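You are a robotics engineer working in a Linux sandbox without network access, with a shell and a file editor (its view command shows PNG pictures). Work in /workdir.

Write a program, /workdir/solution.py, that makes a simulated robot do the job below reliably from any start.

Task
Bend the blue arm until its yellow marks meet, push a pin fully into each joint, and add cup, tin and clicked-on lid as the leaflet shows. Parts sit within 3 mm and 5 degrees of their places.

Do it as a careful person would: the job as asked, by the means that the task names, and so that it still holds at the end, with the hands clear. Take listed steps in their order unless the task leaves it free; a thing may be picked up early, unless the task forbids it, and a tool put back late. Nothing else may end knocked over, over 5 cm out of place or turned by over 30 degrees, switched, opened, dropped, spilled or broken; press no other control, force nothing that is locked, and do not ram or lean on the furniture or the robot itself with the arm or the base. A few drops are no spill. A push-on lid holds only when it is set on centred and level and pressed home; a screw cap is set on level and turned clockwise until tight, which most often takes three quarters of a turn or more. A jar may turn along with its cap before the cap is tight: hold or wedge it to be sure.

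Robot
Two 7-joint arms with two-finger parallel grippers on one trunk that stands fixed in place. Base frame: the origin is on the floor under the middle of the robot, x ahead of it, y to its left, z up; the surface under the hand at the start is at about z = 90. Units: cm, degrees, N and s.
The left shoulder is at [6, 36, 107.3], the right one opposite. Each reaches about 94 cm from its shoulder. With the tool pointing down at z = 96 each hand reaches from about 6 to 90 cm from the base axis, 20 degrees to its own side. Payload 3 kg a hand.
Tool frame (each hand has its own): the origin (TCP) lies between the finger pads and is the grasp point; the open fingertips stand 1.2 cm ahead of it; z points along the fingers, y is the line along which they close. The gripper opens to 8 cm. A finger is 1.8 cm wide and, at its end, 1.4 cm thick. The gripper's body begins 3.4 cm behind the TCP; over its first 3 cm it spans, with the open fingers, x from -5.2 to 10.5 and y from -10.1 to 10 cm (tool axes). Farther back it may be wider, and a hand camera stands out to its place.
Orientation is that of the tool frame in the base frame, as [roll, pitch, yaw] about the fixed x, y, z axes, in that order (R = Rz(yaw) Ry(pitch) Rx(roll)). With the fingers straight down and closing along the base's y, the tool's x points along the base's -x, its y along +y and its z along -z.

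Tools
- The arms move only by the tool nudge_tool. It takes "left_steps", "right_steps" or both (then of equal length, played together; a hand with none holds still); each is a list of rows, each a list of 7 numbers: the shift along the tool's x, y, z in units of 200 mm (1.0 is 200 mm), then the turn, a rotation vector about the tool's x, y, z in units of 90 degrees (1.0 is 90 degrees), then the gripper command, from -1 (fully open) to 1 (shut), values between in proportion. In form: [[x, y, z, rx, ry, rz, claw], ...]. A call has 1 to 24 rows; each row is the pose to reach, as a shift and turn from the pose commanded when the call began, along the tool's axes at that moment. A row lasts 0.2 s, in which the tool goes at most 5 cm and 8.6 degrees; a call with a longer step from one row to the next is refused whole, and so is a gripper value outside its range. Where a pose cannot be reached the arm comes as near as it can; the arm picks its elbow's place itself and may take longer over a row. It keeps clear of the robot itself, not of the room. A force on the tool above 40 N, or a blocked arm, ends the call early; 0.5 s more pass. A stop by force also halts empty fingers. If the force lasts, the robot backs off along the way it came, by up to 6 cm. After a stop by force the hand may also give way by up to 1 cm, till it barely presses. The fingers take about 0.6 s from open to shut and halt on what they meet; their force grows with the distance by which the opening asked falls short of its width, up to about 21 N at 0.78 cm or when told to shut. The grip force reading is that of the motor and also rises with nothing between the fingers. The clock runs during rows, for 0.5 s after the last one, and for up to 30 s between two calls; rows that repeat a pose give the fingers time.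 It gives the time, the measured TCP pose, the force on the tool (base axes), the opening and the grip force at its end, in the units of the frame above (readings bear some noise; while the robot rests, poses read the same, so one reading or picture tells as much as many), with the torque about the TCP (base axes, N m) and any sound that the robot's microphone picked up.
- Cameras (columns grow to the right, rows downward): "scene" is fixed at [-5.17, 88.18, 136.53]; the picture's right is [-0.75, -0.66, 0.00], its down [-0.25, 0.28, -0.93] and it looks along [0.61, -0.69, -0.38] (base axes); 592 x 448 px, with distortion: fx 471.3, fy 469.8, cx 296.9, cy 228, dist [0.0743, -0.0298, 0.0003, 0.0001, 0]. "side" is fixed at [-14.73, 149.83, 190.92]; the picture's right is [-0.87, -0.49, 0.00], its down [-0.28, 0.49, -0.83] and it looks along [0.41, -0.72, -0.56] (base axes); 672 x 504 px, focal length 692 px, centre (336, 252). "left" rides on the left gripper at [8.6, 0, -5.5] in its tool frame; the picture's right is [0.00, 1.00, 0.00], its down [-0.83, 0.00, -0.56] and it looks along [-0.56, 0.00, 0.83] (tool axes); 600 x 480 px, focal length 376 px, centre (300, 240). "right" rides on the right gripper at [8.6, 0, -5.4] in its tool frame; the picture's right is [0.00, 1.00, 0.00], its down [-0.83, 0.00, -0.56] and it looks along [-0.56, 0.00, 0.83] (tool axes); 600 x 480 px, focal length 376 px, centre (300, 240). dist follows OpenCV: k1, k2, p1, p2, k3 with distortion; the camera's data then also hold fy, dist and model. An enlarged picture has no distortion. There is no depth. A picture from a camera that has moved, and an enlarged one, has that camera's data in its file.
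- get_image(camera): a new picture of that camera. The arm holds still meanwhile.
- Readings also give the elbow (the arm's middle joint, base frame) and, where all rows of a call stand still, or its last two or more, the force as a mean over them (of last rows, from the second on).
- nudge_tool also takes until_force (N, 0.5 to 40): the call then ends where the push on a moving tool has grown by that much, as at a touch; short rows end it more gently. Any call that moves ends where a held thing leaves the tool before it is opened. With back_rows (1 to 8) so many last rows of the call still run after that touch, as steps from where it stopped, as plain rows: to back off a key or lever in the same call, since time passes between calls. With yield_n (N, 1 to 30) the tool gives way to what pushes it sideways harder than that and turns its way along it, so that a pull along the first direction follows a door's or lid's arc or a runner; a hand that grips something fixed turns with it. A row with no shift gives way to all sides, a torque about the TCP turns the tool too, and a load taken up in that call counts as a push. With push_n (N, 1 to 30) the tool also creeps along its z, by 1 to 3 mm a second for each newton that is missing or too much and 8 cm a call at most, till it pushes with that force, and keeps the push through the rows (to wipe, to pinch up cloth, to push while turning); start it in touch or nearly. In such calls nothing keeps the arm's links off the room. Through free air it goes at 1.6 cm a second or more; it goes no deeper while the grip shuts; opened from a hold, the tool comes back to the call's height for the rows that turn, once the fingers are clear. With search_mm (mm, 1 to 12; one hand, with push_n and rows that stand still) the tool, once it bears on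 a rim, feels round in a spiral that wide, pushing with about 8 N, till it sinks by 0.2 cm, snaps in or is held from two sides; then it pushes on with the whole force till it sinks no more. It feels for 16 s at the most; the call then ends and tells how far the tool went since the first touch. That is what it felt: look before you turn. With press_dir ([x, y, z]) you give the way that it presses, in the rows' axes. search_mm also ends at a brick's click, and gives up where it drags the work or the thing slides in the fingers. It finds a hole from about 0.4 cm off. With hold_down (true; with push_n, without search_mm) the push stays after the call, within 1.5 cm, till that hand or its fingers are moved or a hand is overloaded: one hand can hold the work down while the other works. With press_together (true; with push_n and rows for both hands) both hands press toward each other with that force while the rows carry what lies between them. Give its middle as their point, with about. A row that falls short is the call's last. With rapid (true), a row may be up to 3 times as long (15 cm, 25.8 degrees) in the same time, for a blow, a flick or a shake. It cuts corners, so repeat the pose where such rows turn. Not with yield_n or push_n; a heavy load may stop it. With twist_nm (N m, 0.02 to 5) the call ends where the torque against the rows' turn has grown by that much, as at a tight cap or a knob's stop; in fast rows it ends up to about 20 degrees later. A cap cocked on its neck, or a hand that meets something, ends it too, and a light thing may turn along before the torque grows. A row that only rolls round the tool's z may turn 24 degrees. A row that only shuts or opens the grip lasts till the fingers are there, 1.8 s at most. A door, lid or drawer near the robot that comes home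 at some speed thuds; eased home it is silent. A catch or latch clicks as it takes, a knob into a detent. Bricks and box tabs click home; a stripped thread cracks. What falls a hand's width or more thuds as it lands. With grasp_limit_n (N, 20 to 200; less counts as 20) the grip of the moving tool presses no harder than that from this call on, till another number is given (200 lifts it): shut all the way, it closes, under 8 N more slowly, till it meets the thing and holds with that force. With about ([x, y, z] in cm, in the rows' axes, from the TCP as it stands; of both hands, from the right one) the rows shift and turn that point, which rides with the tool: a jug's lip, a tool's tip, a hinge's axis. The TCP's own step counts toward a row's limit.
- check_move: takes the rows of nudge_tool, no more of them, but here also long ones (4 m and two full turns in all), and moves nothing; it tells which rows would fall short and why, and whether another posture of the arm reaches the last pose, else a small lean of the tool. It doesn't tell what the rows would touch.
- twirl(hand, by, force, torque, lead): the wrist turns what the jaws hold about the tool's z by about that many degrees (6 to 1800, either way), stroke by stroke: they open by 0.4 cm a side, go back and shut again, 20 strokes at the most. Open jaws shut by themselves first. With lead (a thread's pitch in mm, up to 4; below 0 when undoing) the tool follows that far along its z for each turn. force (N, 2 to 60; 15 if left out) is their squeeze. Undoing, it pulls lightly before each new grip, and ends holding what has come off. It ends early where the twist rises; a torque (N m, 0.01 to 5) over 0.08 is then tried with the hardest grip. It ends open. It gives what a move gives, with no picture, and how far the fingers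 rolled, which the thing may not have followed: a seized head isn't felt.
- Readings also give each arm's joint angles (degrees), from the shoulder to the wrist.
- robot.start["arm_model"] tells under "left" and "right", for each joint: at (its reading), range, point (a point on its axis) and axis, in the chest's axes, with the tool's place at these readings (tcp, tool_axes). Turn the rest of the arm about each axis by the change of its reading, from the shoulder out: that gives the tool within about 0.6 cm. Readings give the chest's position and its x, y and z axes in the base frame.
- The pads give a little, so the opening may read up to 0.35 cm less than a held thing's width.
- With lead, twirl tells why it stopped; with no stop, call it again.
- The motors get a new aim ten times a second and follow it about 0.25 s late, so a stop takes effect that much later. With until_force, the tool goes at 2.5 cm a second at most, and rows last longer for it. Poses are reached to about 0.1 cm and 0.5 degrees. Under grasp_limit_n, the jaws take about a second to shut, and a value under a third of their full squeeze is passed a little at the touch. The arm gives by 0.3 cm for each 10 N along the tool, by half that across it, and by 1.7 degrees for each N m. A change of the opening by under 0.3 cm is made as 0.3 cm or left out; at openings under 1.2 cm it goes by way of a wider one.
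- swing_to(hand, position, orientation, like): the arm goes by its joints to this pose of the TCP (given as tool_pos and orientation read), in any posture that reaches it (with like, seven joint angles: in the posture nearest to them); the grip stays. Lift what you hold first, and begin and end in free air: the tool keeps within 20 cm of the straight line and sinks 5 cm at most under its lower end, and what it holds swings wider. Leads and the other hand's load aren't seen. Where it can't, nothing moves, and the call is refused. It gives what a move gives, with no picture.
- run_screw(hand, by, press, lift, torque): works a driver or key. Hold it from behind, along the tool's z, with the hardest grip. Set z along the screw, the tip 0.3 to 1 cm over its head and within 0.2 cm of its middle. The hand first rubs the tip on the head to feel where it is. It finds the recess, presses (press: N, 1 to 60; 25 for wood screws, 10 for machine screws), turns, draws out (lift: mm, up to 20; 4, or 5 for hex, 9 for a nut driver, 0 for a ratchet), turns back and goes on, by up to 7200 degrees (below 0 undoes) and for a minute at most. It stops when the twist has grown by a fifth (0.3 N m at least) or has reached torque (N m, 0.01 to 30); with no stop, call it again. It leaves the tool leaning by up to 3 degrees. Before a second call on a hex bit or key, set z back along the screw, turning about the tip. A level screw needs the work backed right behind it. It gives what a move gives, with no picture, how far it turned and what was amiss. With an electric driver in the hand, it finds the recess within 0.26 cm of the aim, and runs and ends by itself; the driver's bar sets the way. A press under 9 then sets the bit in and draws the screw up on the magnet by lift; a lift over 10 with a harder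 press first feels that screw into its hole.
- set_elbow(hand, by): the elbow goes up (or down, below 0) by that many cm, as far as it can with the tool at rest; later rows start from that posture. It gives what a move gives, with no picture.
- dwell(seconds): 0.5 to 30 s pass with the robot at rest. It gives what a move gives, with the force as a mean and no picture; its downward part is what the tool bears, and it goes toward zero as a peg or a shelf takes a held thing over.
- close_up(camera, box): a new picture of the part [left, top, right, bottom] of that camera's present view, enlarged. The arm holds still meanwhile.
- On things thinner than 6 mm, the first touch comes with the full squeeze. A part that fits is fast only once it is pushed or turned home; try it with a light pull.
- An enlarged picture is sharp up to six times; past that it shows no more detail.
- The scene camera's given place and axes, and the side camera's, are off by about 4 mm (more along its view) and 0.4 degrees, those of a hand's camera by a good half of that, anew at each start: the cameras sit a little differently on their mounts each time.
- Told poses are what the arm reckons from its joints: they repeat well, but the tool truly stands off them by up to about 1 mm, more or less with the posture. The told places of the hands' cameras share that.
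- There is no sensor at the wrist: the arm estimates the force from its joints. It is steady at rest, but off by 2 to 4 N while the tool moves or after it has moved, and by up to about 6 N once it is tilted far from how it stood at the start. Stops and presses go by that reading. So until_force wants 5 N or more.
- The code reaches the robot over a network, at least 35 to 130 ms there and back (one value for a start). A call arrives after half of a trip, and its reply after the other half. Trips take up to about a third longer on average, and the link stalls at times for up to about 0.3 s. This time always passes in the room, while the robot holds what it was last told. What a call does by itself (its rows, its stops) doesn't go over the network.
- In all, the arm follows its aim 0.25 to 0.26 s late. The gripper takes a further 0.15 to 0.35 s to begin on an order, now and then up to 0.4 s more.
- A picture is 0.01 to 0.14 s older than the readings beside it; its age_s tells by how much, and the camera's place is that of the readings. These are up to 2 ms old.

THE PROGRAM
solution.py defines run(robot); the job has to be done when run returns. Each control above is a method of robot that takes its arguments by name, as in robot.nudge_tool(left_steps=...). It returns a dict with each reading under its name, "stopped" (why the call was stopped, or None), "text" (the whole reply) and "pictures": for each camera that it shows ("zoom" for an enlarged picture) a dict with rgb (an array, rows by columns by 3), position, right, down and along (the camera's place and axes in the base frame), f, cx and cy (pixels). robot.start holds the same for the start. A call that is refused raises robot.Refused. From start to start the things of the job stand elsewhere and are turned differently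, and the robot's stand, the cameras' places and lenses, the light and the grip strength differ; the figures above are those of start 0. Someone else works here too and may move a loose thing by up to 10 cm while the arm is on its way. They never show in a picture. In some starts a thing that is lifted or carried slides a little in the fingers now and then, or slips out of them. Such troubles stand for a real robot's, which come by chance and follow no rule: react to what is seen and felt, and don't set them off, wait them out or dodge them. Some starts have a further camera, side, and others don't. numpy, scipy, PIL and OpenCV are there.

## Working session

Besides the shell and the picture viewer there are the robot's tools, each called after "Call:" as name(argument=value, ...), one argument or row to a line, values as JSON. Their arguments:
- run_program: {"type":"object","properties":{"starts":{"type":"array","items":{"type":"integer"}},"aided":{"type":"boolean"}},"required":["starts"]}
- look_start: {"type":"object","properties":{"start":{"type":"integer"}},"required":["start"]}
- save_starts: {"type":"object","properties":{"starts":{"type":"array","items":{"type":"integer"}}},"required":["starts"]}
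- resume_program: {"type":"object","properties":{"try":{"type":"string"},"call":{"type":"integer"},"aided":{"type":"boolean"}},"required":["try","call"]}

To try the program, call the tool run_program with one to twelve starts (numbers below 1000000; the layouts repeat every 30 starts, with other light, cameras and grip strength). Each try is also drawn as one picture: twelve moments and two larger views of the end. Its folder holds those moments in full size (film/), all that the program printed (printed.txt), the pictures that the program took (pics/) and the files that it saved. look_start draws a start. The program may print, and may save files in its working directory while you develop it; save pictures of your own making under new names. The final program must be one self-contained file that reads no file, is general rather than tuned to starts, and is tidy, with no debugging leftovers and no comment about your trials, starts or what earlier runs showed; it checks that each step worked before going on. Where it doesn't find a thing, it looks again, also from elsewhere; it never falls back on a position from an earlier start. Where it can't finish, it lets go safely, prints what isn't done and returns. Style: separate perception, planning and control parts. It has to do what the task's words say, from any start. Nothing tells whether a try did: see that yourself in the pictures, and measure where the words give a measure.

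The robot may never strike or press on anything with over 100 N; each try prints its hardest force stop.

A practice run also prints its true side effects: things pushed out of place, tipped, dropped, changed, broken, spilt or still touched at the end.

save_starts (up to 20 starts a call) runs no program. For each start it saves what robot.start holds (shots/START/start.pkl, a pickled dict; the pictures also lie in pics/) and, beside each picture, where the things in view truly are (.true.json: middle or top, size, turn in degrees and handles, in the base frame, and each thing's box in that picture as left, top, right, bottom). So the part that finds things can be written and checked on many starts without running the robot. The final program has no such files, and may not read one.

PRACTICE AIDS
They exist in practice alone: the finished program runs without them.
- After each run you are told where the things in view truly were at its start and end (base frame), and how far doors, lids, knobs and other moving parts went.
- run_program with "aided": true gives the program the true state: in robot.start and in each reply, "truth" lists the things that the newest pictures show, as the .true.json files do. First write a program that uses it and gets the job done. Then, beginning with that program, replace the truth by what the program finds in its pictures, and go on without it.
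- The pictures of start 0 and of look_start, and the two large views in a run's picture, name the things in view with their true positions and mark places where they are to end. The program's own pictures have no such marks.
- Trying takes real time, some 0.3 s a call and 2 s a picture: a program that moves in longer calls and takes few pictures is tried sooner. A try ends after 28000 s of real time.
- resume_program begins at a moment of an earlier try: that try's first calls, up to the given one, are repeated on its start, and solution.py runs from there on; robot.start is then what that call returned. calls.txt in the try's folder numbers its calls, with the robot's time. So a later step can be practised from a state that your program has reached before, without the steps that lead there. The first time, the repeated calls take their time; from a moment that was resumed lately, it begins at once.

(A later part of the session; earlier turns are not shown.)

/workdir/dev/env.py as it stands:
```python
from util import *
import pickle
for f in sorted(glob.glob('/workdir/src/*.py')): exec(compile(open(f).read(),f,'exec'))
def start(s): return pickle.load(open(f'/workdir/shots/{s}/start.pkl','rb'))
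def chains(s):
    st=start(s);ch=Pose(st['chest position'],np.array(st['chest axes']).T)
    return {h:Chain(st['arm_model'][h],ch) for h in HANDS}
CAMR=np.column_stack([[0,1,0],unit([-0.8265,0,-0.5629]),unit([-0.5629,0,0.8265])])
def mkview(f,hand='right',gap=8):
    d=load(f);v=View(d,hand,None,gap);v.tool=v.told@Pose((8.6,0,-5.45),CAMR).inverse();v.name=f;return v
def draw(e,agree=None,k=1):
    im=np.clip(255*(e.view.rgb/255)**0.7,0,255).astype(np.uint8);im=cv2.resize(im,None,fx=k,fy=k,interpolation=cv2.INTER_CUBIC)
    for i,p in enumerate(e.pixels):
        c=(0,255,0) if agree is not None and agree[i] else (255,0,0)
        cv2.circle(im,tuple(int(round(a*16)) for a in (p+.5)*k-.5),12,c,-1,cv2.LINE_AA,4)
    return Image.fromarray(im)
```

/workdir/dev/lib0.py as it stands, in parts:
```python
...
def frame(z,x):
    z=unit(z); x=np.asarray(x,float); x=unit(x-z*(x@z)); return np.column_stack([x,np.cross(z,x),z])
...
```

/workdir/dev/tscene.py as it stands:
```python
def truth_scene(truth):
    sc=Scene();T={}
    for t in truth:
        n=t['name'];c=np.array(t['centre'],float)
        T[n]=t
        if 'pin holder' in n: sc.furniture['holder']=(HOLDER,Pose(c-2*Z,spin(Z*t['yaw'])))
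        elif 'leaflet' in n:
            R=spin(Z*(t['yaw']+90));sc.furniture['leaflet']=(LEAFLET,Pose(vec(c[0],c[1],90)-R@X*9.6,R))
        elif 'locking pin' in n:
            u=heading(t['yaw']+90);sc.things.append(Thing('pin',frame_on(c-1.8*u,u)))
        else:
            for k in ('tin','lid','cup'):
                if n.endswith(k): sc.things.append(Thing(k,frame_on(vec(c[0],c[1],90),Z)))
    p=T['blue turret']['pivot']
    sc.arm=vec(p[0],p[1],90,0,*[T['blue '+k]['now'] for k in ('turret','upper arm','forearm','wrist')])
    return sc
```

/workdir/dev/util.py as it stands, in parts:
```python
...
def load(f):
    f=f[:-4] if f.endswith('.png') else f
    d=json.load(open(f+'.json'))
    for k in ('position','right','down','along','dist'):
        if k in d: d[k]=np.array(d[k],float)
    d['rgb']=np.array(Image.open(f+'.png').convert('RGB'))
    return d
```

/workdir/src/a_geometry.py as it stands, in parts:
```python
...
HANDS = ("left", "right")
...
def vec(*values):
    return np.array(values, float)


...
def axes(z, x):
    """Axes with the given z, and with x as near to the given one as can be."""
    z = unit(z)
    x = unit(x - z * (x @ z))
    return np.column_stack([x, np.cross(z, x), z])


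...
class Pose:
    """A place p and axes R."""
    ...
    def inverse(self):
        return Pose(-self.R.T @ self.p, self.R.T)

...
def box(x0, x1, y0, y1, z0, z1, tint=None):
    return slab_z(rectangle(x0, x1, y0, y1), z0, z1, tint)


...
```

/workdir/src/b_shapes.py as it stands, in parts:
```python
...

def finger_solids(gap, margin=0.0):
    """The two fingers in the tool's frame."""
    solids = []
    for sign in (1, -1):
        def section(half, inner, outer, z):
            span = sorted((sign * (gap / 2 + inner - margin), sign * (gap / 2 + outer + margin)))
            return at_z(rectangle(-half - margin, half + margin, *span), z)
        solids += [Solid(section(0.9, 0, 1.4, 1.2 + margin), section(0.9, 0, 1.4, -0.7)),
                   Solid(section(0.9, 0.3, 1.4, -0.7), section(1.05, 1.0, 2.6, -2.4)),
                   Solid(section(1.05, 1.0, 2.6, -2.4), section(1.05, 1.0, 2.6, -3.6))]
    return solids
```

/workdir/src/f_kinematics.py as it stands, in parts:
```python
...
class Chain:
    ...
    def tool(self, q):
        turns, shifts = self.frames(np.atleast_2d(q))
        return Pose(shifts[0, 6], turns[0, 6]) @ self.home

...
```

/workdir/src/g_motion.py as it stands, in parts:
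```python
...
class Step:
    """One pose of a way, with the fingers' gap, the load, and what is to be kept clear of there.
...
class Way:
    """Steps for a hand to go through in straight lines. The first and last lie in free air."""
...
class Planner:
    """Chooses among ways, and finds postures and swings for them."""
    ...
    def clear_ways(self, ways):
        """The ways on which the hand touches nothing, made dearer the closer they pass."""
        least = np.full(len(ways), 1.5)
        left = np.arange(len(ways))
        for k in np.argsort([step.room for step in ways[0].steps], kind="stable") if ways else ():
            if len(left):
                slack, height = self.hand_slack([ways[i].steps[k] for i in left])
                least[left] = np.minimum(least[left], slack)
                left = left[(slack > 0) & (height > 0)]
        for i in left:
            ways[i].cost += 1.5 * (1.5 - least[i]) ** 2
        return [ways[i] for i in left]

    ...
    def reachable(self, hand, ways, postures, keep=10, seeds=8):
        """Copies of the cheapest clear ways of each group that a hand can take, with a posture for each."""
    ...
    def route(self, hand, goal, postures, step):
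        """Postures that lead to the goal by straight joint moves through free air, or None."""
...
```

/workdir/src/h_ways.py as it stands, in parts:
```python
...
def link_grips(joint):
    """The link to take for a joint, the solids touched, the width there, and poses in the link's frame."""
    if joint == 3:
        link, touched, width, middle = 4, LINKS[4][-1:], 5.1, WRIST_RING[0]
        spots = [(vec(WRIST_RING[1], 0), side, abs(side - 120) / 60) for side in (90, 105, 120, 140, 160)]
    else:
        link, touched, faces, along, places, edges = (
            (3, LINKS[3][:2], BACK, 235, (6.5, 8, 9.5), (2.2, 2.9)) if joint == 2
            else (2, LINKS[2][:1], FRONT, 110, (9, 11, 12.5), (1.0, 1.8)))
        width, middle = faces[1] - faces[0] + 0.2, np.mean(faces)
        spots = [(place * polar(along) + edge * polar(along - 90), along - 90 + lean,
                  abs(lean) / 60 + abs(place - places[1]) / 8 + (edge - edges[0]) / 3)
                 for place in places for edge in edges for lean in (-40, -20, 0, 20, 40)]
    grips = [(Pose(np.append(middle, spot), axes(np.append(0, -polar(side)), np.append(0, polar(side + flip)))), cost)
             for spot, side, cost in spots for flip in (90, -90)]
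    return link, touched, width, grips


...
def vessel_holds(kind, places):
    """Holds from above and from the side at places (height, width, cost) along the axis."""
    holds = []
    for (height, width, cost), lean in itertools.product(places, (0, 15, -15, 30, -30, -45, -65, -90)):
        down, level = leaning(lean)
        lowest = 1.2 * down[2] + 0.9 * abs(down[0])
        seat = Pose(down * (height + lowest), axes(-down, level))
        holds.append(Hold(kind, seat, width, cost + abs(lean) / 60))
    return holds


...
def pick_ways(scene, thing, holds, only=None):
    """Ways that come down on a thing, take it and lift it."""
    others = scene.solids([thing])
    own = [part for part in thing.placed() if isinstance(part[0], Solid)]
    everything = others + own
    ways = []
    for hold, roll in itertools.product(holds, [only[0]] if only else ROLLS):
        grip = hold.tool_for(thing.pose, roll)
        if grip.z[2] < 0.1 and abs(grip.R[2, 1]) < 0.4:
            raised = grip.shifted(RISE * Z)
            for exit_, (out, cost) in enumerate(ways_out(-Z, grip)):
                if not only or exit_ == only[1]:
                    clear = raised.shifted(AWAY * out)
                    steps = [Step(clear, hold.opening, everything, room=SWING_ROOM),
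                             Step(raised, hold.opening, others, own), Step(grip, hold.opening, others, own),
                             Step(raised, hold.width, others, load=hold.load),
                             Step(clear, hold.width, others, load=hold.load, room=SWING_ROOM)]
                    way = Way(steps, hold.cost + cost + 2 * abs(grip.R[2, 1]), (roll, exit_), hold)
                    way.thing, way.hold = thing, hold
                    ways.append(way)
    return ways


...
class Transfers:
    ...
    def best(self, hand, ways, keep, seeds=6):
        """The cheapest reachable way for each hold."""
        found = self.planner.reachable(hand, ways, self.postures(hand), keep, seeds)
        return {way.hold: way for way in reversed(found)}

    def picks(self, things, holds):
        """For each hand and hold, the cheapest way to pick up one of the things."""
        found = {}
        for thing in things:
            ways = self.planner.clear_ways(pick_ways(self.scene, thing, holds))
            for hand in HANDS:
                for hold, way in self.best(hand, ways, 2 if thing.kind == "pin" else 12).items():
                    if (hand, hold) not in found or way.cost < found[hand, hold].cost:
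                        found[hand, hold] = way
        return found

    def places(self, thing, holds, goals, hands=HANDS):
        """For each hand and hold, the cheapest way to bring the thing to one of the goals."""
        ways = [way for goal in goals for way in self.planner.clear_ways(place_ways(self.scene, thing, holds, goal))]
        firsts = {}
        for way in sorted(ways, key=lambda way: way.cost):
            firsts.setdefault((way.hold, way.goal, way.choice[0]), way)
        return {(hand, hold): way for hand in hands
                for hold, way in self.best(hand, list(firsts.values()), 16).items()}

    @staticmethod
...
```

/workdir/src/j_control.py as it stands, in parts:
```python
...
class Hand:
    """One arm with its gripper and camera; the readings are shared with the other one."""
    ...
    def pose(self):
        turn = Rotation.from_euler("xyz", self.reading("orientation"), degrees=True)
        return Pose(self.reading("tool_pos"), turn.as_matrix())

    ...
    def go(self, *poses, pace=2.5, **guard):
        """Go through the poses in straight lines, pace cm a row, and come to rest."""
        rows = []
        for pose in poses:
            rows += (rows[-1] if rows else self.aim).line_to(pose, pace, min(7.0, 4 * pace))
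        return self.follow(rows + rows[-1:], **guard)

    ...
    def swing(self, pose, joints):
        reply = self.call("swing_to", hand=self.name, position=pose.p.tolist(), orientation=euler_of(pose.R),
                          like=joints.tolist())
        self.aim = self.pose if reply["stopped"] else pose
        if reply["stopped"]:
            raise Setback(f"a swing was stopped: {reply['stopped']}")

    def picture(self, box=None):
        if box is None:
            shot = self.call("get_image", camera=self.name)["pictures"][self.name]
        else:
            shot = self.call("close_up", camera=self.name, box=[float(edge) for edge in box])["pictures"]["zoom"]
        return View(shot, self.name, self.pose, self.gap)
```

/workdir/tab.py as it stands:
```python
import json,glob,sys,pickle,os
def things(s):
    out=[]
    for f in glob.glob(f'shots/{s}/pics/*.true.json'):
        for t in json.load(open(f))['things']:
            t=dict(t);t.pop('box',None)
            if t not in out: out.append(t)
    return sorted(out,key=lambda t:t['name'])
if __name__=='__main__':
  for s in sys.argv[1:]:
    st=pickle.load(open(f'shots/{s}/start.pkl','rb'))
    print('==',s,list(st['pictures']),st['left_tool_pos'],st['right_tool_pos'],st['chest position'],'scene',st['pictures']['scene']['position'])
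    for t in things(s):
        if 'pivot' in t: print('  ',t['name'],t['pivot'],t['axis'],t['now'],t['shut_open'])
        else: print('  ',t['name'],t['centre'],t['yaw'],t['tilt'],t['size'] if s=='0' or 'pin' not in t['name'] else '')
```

```bash
cd /workdir; python3 - <<'E'
s=open('src/g_motion.py').read()
s=s.replace("least[left] = np.minimum(least[left], slack)","least[left] = np.minimum(least[left], slack + ways[0].steps[k].room / 2)")
open('src/g_motion.py','w').write(s)
s=open('src/h_ways.py').read()
s=s.replace('''        found = self.planner.reachable(hand, ways, self.postures(hand), keep, seeds)
''','''        distinct = {}
        for way in sorted(ways, key=lambda way: way.cost):
            distinct.setdefault((way.hold, way.goal, way.choice[0]), way)
        found = self.planner.reachable(hand, list(distinct.values()), self.postures(hand), keep, seeds)
''')
s=s.replace('''        firsts = {}
        for way in sorted(ways, key=lambda way: way.cost):
            firsts.setdefault((way.hold, way.goal, way.choice[0]), way)
        return {(hand, hold): way for hand in hands
                for hold, way in self.best(hand, list(firsts.values()), 16).items()}
''','''        return {(hand, hold): way for hand in hands for hold, way in self.best(hand, ways, 24).items()}
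''')
s=s.replace('2 if thing.kind == "pin" else 12','24')
s=s.replace("way.thing, way.hold = thing, hold","way.thing, way.hold, way.goal = thing, hold, None")
s=s.replace("(0, 15, -15, 30, -30, -45, -65, -90)","(0, 20, 35, 45, -20, -45, -65, -90)")
s=s.replace("for side in (90, 105, 120, 140, 160)]","for side in (90, 98, 106, 113, 120, 130, 140, 160)]")
open('src/h_ways.py','w').write(s)
s=open('src/b_shapes.py').read()
s=s.replace('''def finger_solids''','''# Where a hand's camera is meant to sit in the tool's frame.
CAMERA = Pose((8.6, 0, -5.45), axes(vec(-0.563, 0, 0.826), Y))


def finger_solids''')
open('src/b_shapes.py','w').write(s)
E
cat > dev/e7.py <<'E'
def looking(eye,target,right=Y):
    return Pose(eye,axes(vec(*target)-eye,right))@CAMERA.inverse()
def run(robot):
    rd=dict(robot.start);H={h:Hand(robot,h,rd) for h in HANDS};pl=Planner(robot.start)
    post=lambda:{h:H[h].joints for h in HANDS}
    unknown=[(box(45,110,-60,70,90,121),Pose())]
    for h in HANDS: H[h].go(Pose((*H[h].pose.p[:2],max(130,H[h].pose.p[2])),H[h].pose.R),pace=4)
    def travel(h,P):
        w=pl.reachable(h,[Way([Step(P,8,unknown)],0)],post(),seeds=12)[0]
        for q in pl.route(h,w.joints,post(),w.steps[0]): H[h].swing(pl.chains[h].tool(q),q)
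        H[h].go(P);print(h,P.p.round(1),H[h].joints,rd['t'])
    travel('right',looking(vec(32,-42,138),(50,-38,90),-Y));H['right'].picture()
    for e,t in (((58,32,140),(66,26,90)),((40,14,138),(68,22,90)),((32,42,138),(52,36,90))):
        travel('left',looking(vec(*e),t,-Y));H['left'].picture()
    for e,t in (((34,-8,138),(52,-2,90)),((58,-25,140),(64,-20,90))):
        travel('right',looking(vec(*e),t,-Y));H['right'].picture()
E
python3 - <<'E'
import pickle
st=pickle.load(open('/workdir/shots/1/start.pkl','rb'));print({k:v for k,v in st['pictures']['left'].items() if k!='rgb'},st['left_tool_pos'])
E
```

```text
{'position': array([ 46.09,  28.67, 127.56]), 'right': array([1.0e-04, 1.0e+00, 1.7e-03]), 'down': array([ 0.8277, -0.0011,  0.5613]), 'along': array([ 0.5613,  0.0013, -0.8277]), 'f': 376.0, 'cx': 300.0, 'cy': 240.0, 'age_s': 0.038} [54.69, 28.6, 122.09]
```

```bash
cd /workdir; sed -i 's/,-Y))/,Y))/g' dev/e7.py; cat src/*.py dev/e7.py > solution.py; cd dev; (time python3 tplan.py 0 4 5 6 7 10 2>&1) | grep -v '^    bend' | cut -c1-200
```

```text
== start 0 [58.5 18.5]
 bend 0 25 24 0.4s
 bend 1 25 24 0.3s
 bend 2 27 10 0.4s
 bend 3 4 4 0.1s
  pin 1.1s [49. -6. 91.]
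    pick right cost 2.55 hops 2 0.1s [ 21.  -6.  13. 139.   6.  32. -10.] z [ 0.2   0.17 -0.97] x [-0.7 -0.6 -0.3] (0, 0) (array([-0.97, -0.  ,  0.26]), 1.6)
    place right cost 2.11 hops 5 1.0s [ 78.  53. -18.  60. -60.  86. -69.] z [ 0.84 -0.48 -0.26] x [ 0.2 -0.1  1. ] (210, 1, 1.0) (array([-0.97, -0.  ,  0.26]), 1.6)
  pin 0.8s [49. 54. 91.]
    pick left cost 0.97 hops 1 0.0s [-14.  -9.  -9. 138.  -2.  51. -67.] z [ 0.  0. -1.] x [-0.7  0.7  0. ] (0, 0) (array([1., 0., 0.]), 1.6)
    place left cost 4.13 hops 1 0.0s [  82.  -70.  -84.  156.  -18.   33. -161.] z [ 0.   -0.87 -0.5 ] x [1. 0. 0.] (300, 0, 2.0) (array([1., 0., 0.]), 1.6)
  pin 10.5s [64. 46. 91.]
    pick left cost 1.90 hops 1 0.0s [ 32.  13. -42. 114.  10.  56. -17.] z [ 0. -0. -1.] x [-1.  0. -0.] (15, 0) (array([-0., -1., -0.]), 5.4)
    lay   left cost 3.76 hops 3 0.2s [ 102.  -37.  -63.  144.  -32.   75. -161.] z [-0.18  0.18 -0.97] x [ 0.7 -0.7 -0.3] (30, 0, 0.0) (array([-0., -1., -0.]), 5.4)
  pin 1.3s [35. 14. 91.]
    pick right cost 0.55 hops 2 0.0s [ 39.   8.  21. 117.  -4.  55.  18.] z [ 0.  0. -1.] x [-0.7 -0.7  0. ] (0, 0) (array([-1., -0., -0.]), 1.6)
    place right cost 1.67 hops 1 0.0s [45.  5.  4. 98. 10. 66. 45.] z [ 0.    0.26 -0.97] x [-1.  0.  0.] (15, 0, 1.0) (array([-1., -0., -0.]), 1.6)
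  pin 0.7s NONE!!!!!!
  tin 1.9s [ 47. -14.  90.]
    pick right cost 0.36 hops 2 0.1s [ 34. -13.  -5. 135.  -1.  58.  45.] z [ 0.  0. -1.] x [-1.   0.3  0. ] (165, 0) (array([-0., -0., -1.]), 4.0)
    place right cost 1.64 hops 2 0.1s [ 36.  10.  -2.  90.   0.  81. -12.] z [ 0.  0. -1.] x [-0.7 -0.7  0. ] (225, 0, 0.0) (array([-0., -0., -1.]), 4.0)
  lid 2.0s [ 56. -19.  90.]
    pick right cost 0.37 hops 2 0.1s [ 29.  -2.  -9. 126.  -0.  55. -10.] z [ 0.  0. -1.] x [-0.9 -0.5  0. ] (210, 0) (array([-0., -0., -1.]), 1.76)
    place right cost 2.00 hops 2 0.1s [ 36.  10.  -2.  88.   0.  82. -12.] z [ 0.  0. -1.] x [-0.7 -0.7  0. ] (225, 0, 0.0) (array([-0., -0., -1.]), 1.76)
  cup 1.5s [ 45. -31.  90.]
    pick left cost 1.89 hops 2 0.4s [ 41.  31.  21.  91.  15.  30. -45.] z [-0.   -0.57 -0.82] x [ 0.   0.8 -0.6] (90, 0) (array([-0.57, -0.  , -0.82]), 5.0)
    place left cost 3.09 hops 2 2.4s [-30. -14.  65. 146.  -4.   7.  27.] z [ 0.55 -0.15 -0.82] x [-0.8  0.2 -0.6] (165, 1, 0.0) (array([-0.57, -0.  , -0.82]), 5.0)
== start 4 [63.5 23.5]
 bend 0 25 23 0.6s
 bend 1 25 24 0.6s
 bend 2 27 5 0.6s
 bend 3 3 3 0.2s
  pin 2.2s [51. 46. 91.]
    pick left cost 1.00 hops 1 0.0s [ -8. -17.  -5. 150.  -6.  32.  12.] z [ 0.24  0.09 -0.97] x [-0.9 -0.3 -0.3] (0, 0) (array([-0.97, -0.  ,  0.26]), 1.6)
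    place left cost 2.15 hops 2 0.1s [ 13. -10. -20. 147. 109.  51.  39.] z [ 0.68 -0.68 -0.26] x [ 0.2 -0.2  1. ] (225, 1, 1.0) (array([-0.97, -0.  ,  0.26]), 1.6)
  pin 0.8s [41. 27. 91.]
    pick left cost 1.33 hops 2 0.0s [-61. -70.  69. 144.  47.  88.  99.] z [-0.15  0.21 -0.97] x [ 0.6 -0.8 -0.3] (0, 0) (array([-0.97, -0.  ,  0.26]), 1.6)
    place left cost 1.96 hops 2 0.0s [ 14. -14. -15. 150.  77.  56. -47.] z [ 0.26 -0.84 -0.48] x [-1.  -0.2 -0.1] (300, 0, 1.5) (array([-0.97, -0.  ,  0.26]), 1.6)
  pin 1.2s [76. 43. 91.]
    pick left cost 0.94 hops 2 0.1s [ -19.   31.   17.   84.   -9.   66. -181.] z [ 0.  0. -1.] x [ 1. -0.  0.] (0, 0) (array([-1., -0., -0.]), 1.6)
    place left cost 1.42 hops 3 0.2s [ 14. -19. -11. 133.  60.  74. -19.] z [ 0.   -0.87 -0.5 ] x [-1.  0.  0.] (300, 0, 1.0) (array([-1., -0., -0.]), 1.6)
  pin 4.8s [69. 38. 91.]
    pick left cost 2.05 hops 2 0.1s [ 13.  53. -25.  47.  11. 112. -19.] z [-0.49  0.1  -0.87] x [-0.8  0.2  0.5] (0, 0) (array([-0.87, -0.  , -0.5 ]), 0.6)
    lay   left cost 3.98 hops 2 0.2s [  4. -11.   3. 142.  25.  71.  38.] z [-0.35 -0.35 -0.87] x [-0.6 -0.6  0.5] (0, 0, 0.0) (array([-0.87, -0.  , -0.5 ]), 0.6)
  pin 0.6s [41. 23. 91.]
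    pick right cost 0.79 hops 2 0.0s [ 47.  20.  14. 105. -13.  42.  23.] z [ 0.18  0.18 -0.97] x [-0.7 -0.7 -0.3] (0, 0) (array([-0.97, -0.  ,  0.26]), 1.6)
    place right cost 2.03 hops 1 0.0s [ 30.   3.  16. 125.  22.  21.  31.] z [ 0.26  0.48 -0.84] x [-1.   0.1 -0.2] (30, 0, 1.5) (array([-0.97, -0.  ,  0.26]), 1.6)
  tin 1.6s [72. -9. 90.]
    pick right cost 0.51 hops 2 0.2s [21. 31.  3. 77. -1. 73. 38.] z [ 0.  0. -1.] x [-1.   0.3  0. ] (165, 0) (array([-0., -0., -1.]), 4.0)
    place right cost 1.81 hops 2 0.1s [26. 26. 12. 67. -5. 88. -8.] z [ 0.  0. -1.] x [-0.7 -0.7  0. ] (225, 0, 0.0) (array([-0., -0., -1.]), 4.0)
  lid 2.0s [ 70. -26.  90.]
    pick right cost 0.37 hops 1 0.0s [ 8. 19.  0. 99. -0. 62. -6.] z [ 0.  0. -1.] x [-1.  -0.3  0. ] (195, 0) (array([-0., -0., -1.]), 1.76)
    place right cost 2.01 hops 2 0.1s [27. 26. 12. 65. -5. 89. -8.] z [ 0.  0. -1.] x [-0.7 -0.7  0. ] (225, 0, 0.0) (array([-0., -0., -1.]), 1.76)
  cup 0.8s [ 55. -15.  90.]
    pick right cost 1.92 hops 2 0.1s [ 25. -10.   0. 144.  43.  17. -58.] z [ 0.41  0.41 -0.82] x [-0.6 -0.6 -0.6] (225, 0) (array([-0.57, -0.  , -0.82]), 5.0)
    place right cost 3.37 hops 2 0.2s [ 58.  18. -10. 108. -41.  45.  92.] z [ 0.55 -0.15 -0.82] x [-0.8  0.2 -0.6] (165, 2, 0.0) (array([-0.57, -0.  , -0.82]), 5.0)
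== start 5 [58.5 -1.5]
 bend 0 25 41 0.4s
 bend 1 25 23 0.6s
 bend 2 27 24 0.4s
 bend 3 2 2 0.1s
  pin 5.4s [73. 11. 91.]
    pick left cost 1.12 hops 1 0.0s [22. 32. -2. 81.  1. 67. 37.] z [ 0.  0. -1.] x [-1.  -0.3  0. ] (0, 0) (array([1., 0., 0.]), 1.6)
    lay   left cost 3.95 hops 2 0.2s [ 34. -15.   2. 147.   1.  48.  -9.] z [ 0.  0. -1.] x [-0.7  0.7  0. ] (0, 0, 0.0) (array([1., 0., 0.]), 1.6)
  pin 0.8s [40. 11. 91.]
    pick right cost 0.79 hops 2 0.3s [ 23.   9.  28. 118.  13.  54. -92.] z [-0.18  0.18 -0.97] x [ 0.7 -0.7 -0.3] (0, 0) (array([-0.97, -0.  ,  0.26]), 1.6)
    place right cost 2.09 hops 2 0.1s [ 23.  38.  49.  97. -89. 112. -48.] z [ 0.68 -0.68 -0.26] x [ 0.2 -0.2  1. ] (225, 1, 1.0) (array([-0.97, -0.  ,  0.26]), 1.6)
  pin 0.7s [53.  9. 91.]
    pick right cost 3.97 hops 2 0.1s [  5.  45.  60.  80. -41.  92.  -7.] z [-0.08 -0.25 -0.97] x [-0.3 -0.9  0.3] (0, 0) (array([0.97, 0.  , 0.26]), 1.6)
    place right cost 1.75 hops 2 0.2s [  15.   34.   54.   99.  -59.  118. -110.] z [ 0.26 -0.84 -0.48] x [1.  0.2 0.1] (300, 0, 1.5) (array([0.97, 0.  , 0.26]), 1.6)
  pin 6.6s [72. 19. 91.]
    pick left cost 1.58 hops 1 0.0s [ -48.   34.   65.  115.  -39.   26. -178.] z [ 0.41 -0.29 -0.87] x [ 0.7 -0.5  0.5] (0, 0) (array([-0.87, -0.  , -0.5 ]), 1.6)
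    lay   left cost 3.51 hops 4 0.5s [ 20. -10.   4. 139.  12.  79.  18.] z [-0.5   0.   -0.87] x [-0.9  0.   0.5] (0, 0, 0.0) (array([-0.87, -0.  , -0.5 ]), 1.6)
  pin 1.6s [37. 18. 91.]
    pick right cost 0.69 hops 2 0.1s [ 52.  16.   9. 106.  -3.  58.  62.] z [ 0.  0. -1.] x [-1.  0.  0.] (0, 0) (array([-1., -0., -0.]), 1.6)
    place right cost 1.55 hops 1 0.0s [  5. -20.  24. 123.  22.  70.  21.] z [ 0.    0.26 -0.97] x [-1.  0.  0.] (15, 0, 1.0) (array([-1., -0., -0.]), 1.6)
  pin 6.9s [43. -6. 91.]
    pick right cost 1.14 hops 1 0.0s [  7.  -8.  33. 136.   6.  52.   2.] z [ 0.  0. -1.] x [-0.8 -0.6  0. ] (0, 0) (array([0., 1., 0.]), 5.4)
    lay   right cost 3.68 hops 1 0.0s [ 41.  11.  15. 117.  -3.  53.  58.] z [ 0.  0. -1.] x [-1.  0.  0.] (0, 0, 0.0) (array([0., 1., 0.]), 5.4)
  pin 1.1s [39. 10. 91.]
    pick right cost 0.78 hops 1 0.0s [ 32.   2.  20. 129.  14.  38. -47.] z [ 0.    0.26 -0.97] x [-0.  -1.  -0.3] (0, 0) (array([-0.97, -0.  ,  0.26]), 1.6)
    place right cost 2.31 hops 2 0.2s [  2. -31.  21. 153.  52.  40. -10.] z [ 0.26  0.48 -0.84] x [-1.   0.1 -0.2] (30, 0, 1.5) (array([-0.97, -0.  ,  0.26]), 1.6)
  tin 1.3s [ 66. -30.  90.]
    pick right cost 0.55 hops 3 0.3s [-18.  11.  25. 108.  -5.  63.   9.] z [ 0.  0. -1.] x [-1.  0.  0.] (180, 0) (array([-0., -0., -1.]), 4.0)
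    place right cost 1.73 hops 2 0.1s [ -8.  -6.  22. 109.   2.  77. -31.] z [ 0.  0. -1.] x [-0.7 -0.7  0. ] (225, 0, 0.0) (array([-0., -0., -1.]), 4.0)
  lid 2.0s [ 66. -39.  90.]
    pick right cost 0.49 hops 2 0.2s [-59.  21.  62. 110. -21.  62. -18.] z [ 0.  0. -1.] x [-0.9 -0.5  0. ] (210, 0) (array([-0., -0., -1.]), 1.76)
    place right cost 2.00 hops 2 0.1s [ -8.  -6.  22. 107.   2.  78. -31.] z [ 0.  0. -1.] x [-0.7 -0.7  0. ] (225, 0, 0.0) (array([-0., -0., -1.]), 1.76)
  cup 0.9s [ 57. -40.  90.]
    pick right cost 1.76 hops 2 0.1s [ -8. -11.  -2. 141.  48.  39. -90.] z [ 0.41  0.41 -0.82] x [-0.6 -0.6 -0.6] (225, 0) (array([-0.57, -0.  , -0.82]), 5.0)
    place right cost 3.46 hops 5 0.5s [-40. -43.  76. 151.  37.  22.  23.] z [ 0.55 -0.15 -0.82] x [-0.8  0.2 -0.6] (165, 2, 0.0) (array([-0.57, -0.  , -0.82]), 5.0)
== start 6 [63.5 -1.5]
 bend 0 25 36 0.5s
 bend 1 25 24 0.4s
 bend 2 27 22 0.3s
 bend 3 4 4 0.1s
  pin 1.2s [39. 18. 91.]
    pick right cost 0.72 hops 2 0.3s [  48.   28.   13.   87.   -3.   81. -167.] z [-0.18 -0.19 -0.97] x [ 0.7  0.7 -0.3] (0, 0) (array([-0.97, -0.  ,  0.26]), 1.6)
    place right cost 2.03 hops 2 0.2s [ 47.  33.  12.  91. -76.  95. -54.] z [ 0.68 -0.68 -0.26] x [ 0.2 -0.2  1. ] (225, 1, 1.0) (array([-0.97, -0.  ,  0.26]), 1.6)
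  pin 1.5s [42.  0. 91.]
    pick right cost 0.90 hops 1 0.0s [ 27.  -9.  18. 141.  -1.  32.  13.] z [ 0.22  0.14 -0.97] x [-0.8 -0.5 -0.3] (0, 0) (array([-0.97, -0.  ,  0.26]), 1.6)
    place right cost 1.93 hops 1 0.0s [ 49.  28.   7.  94. -47. 103.  56.] z [ 0.26 -0.84 -0.48] x [-1.  -0.2 -0.1] (300, 0, 1.5) (array([-0.97, -0.  ,  0.26]), 1.6)
  pin 2.1s [ 47. -12.  91.]
    pick right cost 1.53 hops 2 0.3s [  44.   -8.  -13.  136.   -2.   51. -100.] z [ 0.  0. -1.] x [ 0.7 -0.7  0. ] (0, 0) (array([-1., -0., -0.]), 1.6)
    place right cost 1.37 hops 2 0.3s [ 42.  15.   6.  85. -33. 114.  43.] z [ 0.   -0.71 -0.71] x [-1.  0.  0.] (315, 0, 1.0) (array([-1., -0., -0.]), 1.6)
  pin 1.2s NONE!!!!!!
  tin 2.4s [ 68. -49.  90.]
    pick right cost 0.49 hops 2 0.4s [  9.  16. -23. 101.   7.  65.  44.] z [ 0.  0. -1.] x [-0.5  0.9  0. ] (120, 0) (array([-0., -0., -1.]), 4.0)
    place right cost 1.69 hops 2 0.2s [ 24.   3. -10.  98.   1.  79.  89.] z [ 0.  0. -1.] x [-0.3  1.   0. ] (105, 0, 0.0) (array([-0., -0., -1.]), 4.0)
  lid 2.1s [ 72. -37.  90.]
    pick right cost 0.68 hops 2 0.1s [  9.  20. -16. 100.  29.  61.  85.] z [ 0.09  0.33 -0.94] x [0.2 0.9 0.3] (75, 0) (array([ 0.34, -0.  , -0.94]), 1.76)
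    place right cost 2.09 hops 2 0.1s [ 21.   4. -14.  96.  21.  83.  79.] z [-0.09  0.33 -0.94] x [-0.2  0.9  0.3] (105, 0, 0.0) (array([ 0.34, -0.  , -0.94]), 1.76)
  cup 0.6s [ 50. -33.  90.]
    pick right cost 2.18 hops 1 0.0s [ 66. -39. -69. 141.  -2.  54. -87.] z [ 0.    0.57 -0.82] x [-0.  -0.8 -0.6] (270, 0) (array([-0.57, -0.  , -0.82]), 5.0)
    place right cost 3.07 hops 3 0.3s [ 48.  -5. -23. 138. -55.  29.  84.] z [ 0.55 -0.15 -0.82] x [-0.8  0.2 -0.6] (165, 1, 0.0) (array([-0.57, -0.  , -0.82]), 5.0)
== start 7 [63.5  3.5]
 bend 0 25 25 0.4s
 bend 1 25 24 0.5s
 bend 2 27 20 0.4s
 bend 3 0 0 0.0s
  pin 1.7s [40. 30. 91.]
    pick right cost 1.02 hops 2 0.3s [ 83.  33. -24.  87.   8.  49.  23.] z [ 0.21  0.16 -0.97] x [-0.8 -0.6 -0.3] (0, 0) (array([-0.97, -0.  ,  0.26]), 1.6)
    place right cost 2.17 hops 2 0.0s [ 50.  41.  13.  78. -77. 100. -57.] z [ 0.68 -0.68 -0.26] x [ 0.2 -0.2  1. ] (225, 1, 1.0) (array([-0.97, -0.  ,  0.26]), 1.6)
  pin 1.8s [46.  4. 91.]
    pick right cost 1.16 hops 2 0.0s [ 57.   1. -13. 130.  11.  36. -33.] z [ 0.09  0.24 -0.97] x [-0.3 -0.9 -0.3] (0, 0) (array([-0.97, -0.  ,  0.26]), 1.6)
    place right cost 1.94 hops 2 0.0s [ 51.  36.   9.  81. -48. 109.  55.] z [ 0.26 -0.84 -0.48] x [-1.  -0.2 -0.1] (300, 0, 1.5) (array([-0.97, -0.  ,  0.26]), 1.6)
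  pin 2.3s [62. 40. 91.]
    pick left cost 2.73 hops 1 0.0s [  99.  -43.  -92.  117.  -46.   69. -174.] z [ 0.  0. -1.] x [ 0.9 -0.4  0. ] (0, 0) (array([-1., -0., -0.]), 1.6)
    place left cost 1.60 hops 2 0.0s [ 15.  -7.  18. 115.  32.  58.  19.] z [ 0.   -0.5  -0.87] x [-1.  0.  0.] (330, 0, 1.0) (array([-1., -0., -0.]), 1.6)
  pin 8.3s [64. 16. 91.]
    pick left cost 4.42 hops 3 0.2s [  9.  10.   7. 115.  17.  55.  86.] z [-0.04 -0.25 -0.97] x [-0.2 -1.   0.3] (0, 0) (array([0., 1., 0.]), 5.4)
    lay   left cost 3.39 hops 2 0.2s [  8.  -7.  15. 136.   8.  65.  18.] z [-0.26  0.   -0.97] x [-1.   0.   0.3] (0, 0, 0.0) (array([0., 1., 0.]), 5.4)
  pin 1.3s [45. 16. 91.]
    pick right cost 0.75 hops 3 0.2s [ 32.  16.  21. 111.   5.  43. -42.] z [ 0.    0.26 -0.97] x [-0.  -1.  -0.3] (0, 0) (array([-0.97, -0.  ,  0.26]), 1.6)
    place right cost 1.96 hops 2 0.1s [ 17. -17.  11. 144.  44.  31.  -2.] z [ 0.26  0.48 -0.84] x [-1.   0.1 -0.2] (30, 0, 1.5) (array([-0.97, -0.  ,  0.26]), 1.6)
  tin 1.5s [ 60. -26.  90.]
    pick right cost 0.57 hops 3 0.3s [ -2.   1.  13. 119.  -0.  60.  71.] z [ 0.  0. -1.] x [-0.5  0.9  0. ] (120, 0) (array([-0., -0., -1.]), 4.0)
    place right cost 1.75 hops 3 0.2s [  9.   6.  10.  95.  -1.  79. -26.] z [ 0.  0. -1.] x [-0.7 -0.7  0. ] (225, 0, 0.0) (array([-0., -0., -1.]), 4.0)
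  lid 1.9s [ 71. -32.  90.]
    pick right cost 0.52 hops 2 0.1s [-45.  33.  59.  97. -30.  68.  -8.] z [ 0.  0. -1.] x [-0.9 -0.5  0. ] (210, 0) (array([-0., -0., -1.]), 1.76)
    place right cost 2.00 hops 2 0.1s [  9.   6.  10.  93.  -1.  81. -26.] z [ 0.  0. -1.] x [-0.7 -0.7  0. ] (225, 0, 0.0) (array([-0., -0., -1.]), 1.76)
  cup 1.0s [ 67. -41.  90.]
    pick right cost 1.74 hops 2 0.1s [  1.   2.  -4. 130.  38.  17. -52.] z [ 0.55  0.15 -0.82] x [-0.8 -0.2 -0.6] (195, 0) (array([-0.57, -0.  , -0.82]), 5.0)
    place right cost 3.39 hops 4 0.3s [-54. -44.  88. 138.  39.  25.  24.] z [ 0.55 -0.15 -0.82] x [-0.8  0.2 -0.6] (165, 2, 0.0) (array([-0.57, -0.  , -0.82]), 5.0)
== start 10 [58.5 -1.5]
 bend 0 25 43 0.6s
 bend 1 25 22 0.6s
 bend 2 27 23 0.5s
 bend 3 3 3 0.1s
  pin 1.0s [40.  8. 91.]
    pick right cost 0.66 hops 3 0.2s [ 19.   0.  32. 131.  12.  36. -37.] z [ 0.05  0.25 -0.97] x [-0.2 -0.9 -0.3] (0, 0) (array([-0.97, -0.  ,  0.26]), 1.6)
    place right cost 2.38 hops 2 0.1s [ 29.  22.  35. 113. -87.  89. -49.] z [ 0.84 -0.48 -0.26] x [ 0.2 -0.1  1. ] (210, 1, 1.5) (array([-0.97, -0.  ,  0.26]), 1.6)
  pin 0.9s [64. 15. 91.]
    pick left cost 1.88 hops 1 0.0s [  -9.   28.   34.   91.  -12.   81. -165.] z [-0.25  0.06 -0.97] x [ 0.9 -0.2 -0.3] (0, 0) (array([-0.97, -0.  ,  0.26]), 1.6)
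    place left cost 1.95 hops 4 0.2s [ 17.  -8.  29. 143.  47.  17.   8.] z [ 0.26 -0.48 -0.84] x [-1.  -0.1 -0.2] (330, 0, 1.5) (array([-0.97, -0.  ,  0.26]), 1.6)
  pin 1.3s [63. 36. 91.]
    pick left cost 0.99 hops 2 0.1s [-13.   8.  13. 117.  -2.  55.   4.] z [ 0.  0. -1.] x [-1. -0.  0.] (0, 0) (array([1., 0., 0.]), 1.6)
    place left cost 1.93 hops 2 0.1s [  40.   -4.    4.  109.   12.   65. -140.] z [ 0.   -0.26 -0.97] x [1. 0. 0.] (345, 0, 1.0) (array([1., 0., 0.]), 1.6)
  pin 5.5s [50. 18. 91.]
    pick right cost 2.98 hops 3 0.2s [ 39.  30.  17.  85. -10.  66. -78.] z [ 0.  0. -1.] x [ 0.7 -0.7  0. ] (0, 0) (array([-1., -0., -0.]), 0.6)
    lay   right cost 3.85 hops 1 0.0s [ 44.  21.  16. 103.  -7.  57. -26.] z [ 0.  0. -1.] x [-0. -1.  0.] (0, 0, 0.0) (array([-1., -0., -0.]), 0.6)
  pin 0.8s [39. 16. 91.]
    pick right cost 0.48 hops 1 0.0s [ 36.  10.  20. 119.   8.  40. -39.] z [ 0.    0.26 -0.97] x [-0.  -1.  -0.3] (0, 0) (array([-0.97, -0.  ,  0.26]), 1.6)
    place right cost 2.27 hops 2 0.1s [-17. -36.  38. 152.  63.  50. -17.] z [ 0.26  0.48 -0.84] x [-1.   0.1 -0.2] (30, 0, 1.5) (array([-0.97, -0.  ,  0.26]), 1.6)
  tin 1.7s [ 64. -34.  90.]
    pick right cost 0.56 hops 2 0.1s [-29.   7.  32. 113.  -4.  61.   5.] z [ 0.  0. -1.] x [-1.  0.  0.] (180, 0) (array([-0., -0., -1.]), 4.0)
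    place right cost 1.74 hops 2 0.1s [-33.  -8.  45. 109.   6.  77. -34.] z [ 0.  0. -1.] x [-0.7 -0.7  0. ] (225, 0, 0.0) (array([-0., -0., -1.]), 4.0)
  lid 1.8s [ 34. -34.  90.]
    pick right cost 1.14 hops 1 0.0s [-41. -20.  42. 140.   9. 101.  -8.] z [-0.71  0.   -0.71] x [-0.7  0.   0.7] (180, 0) (array([ 0.71, -0.  , -0.71]), 1.76)
    place right cost 2.41 hops 2 0.1s [-35.  16.  44.  88.  26. 107.  56.] z [-0.5   0.5  -0.71] x [-0.5  0.5  0.7] (135, 0, 0.0) (array([ 0.71, -0.  , -0.71]), 1.76)
  cup 0.8s [ 56. -58.  90.]
    pick right cost 1.98 hops 1 0.0s [-65. -12.  41. 145. -23.  13.  44.] z [ 0.41 -0.41 -0.82] x [-0.6  0.6 -0.6] (135, 0) (array([-0.57, -0.  , -0.82]), 5.0)
    place right cost 3.57 hops 3 0.5s [-35. -35.  70. 153.  18.  18.  37.] z [ 0.55 -0.15 -0.82] x [-0.8  0.2 -0.6] (165, 2, 0.0) (array([-0.57, -0.  , -0.82]), 5.0)
real	2m15.433s
user	2m33.686s
sys	0m2.136s
```

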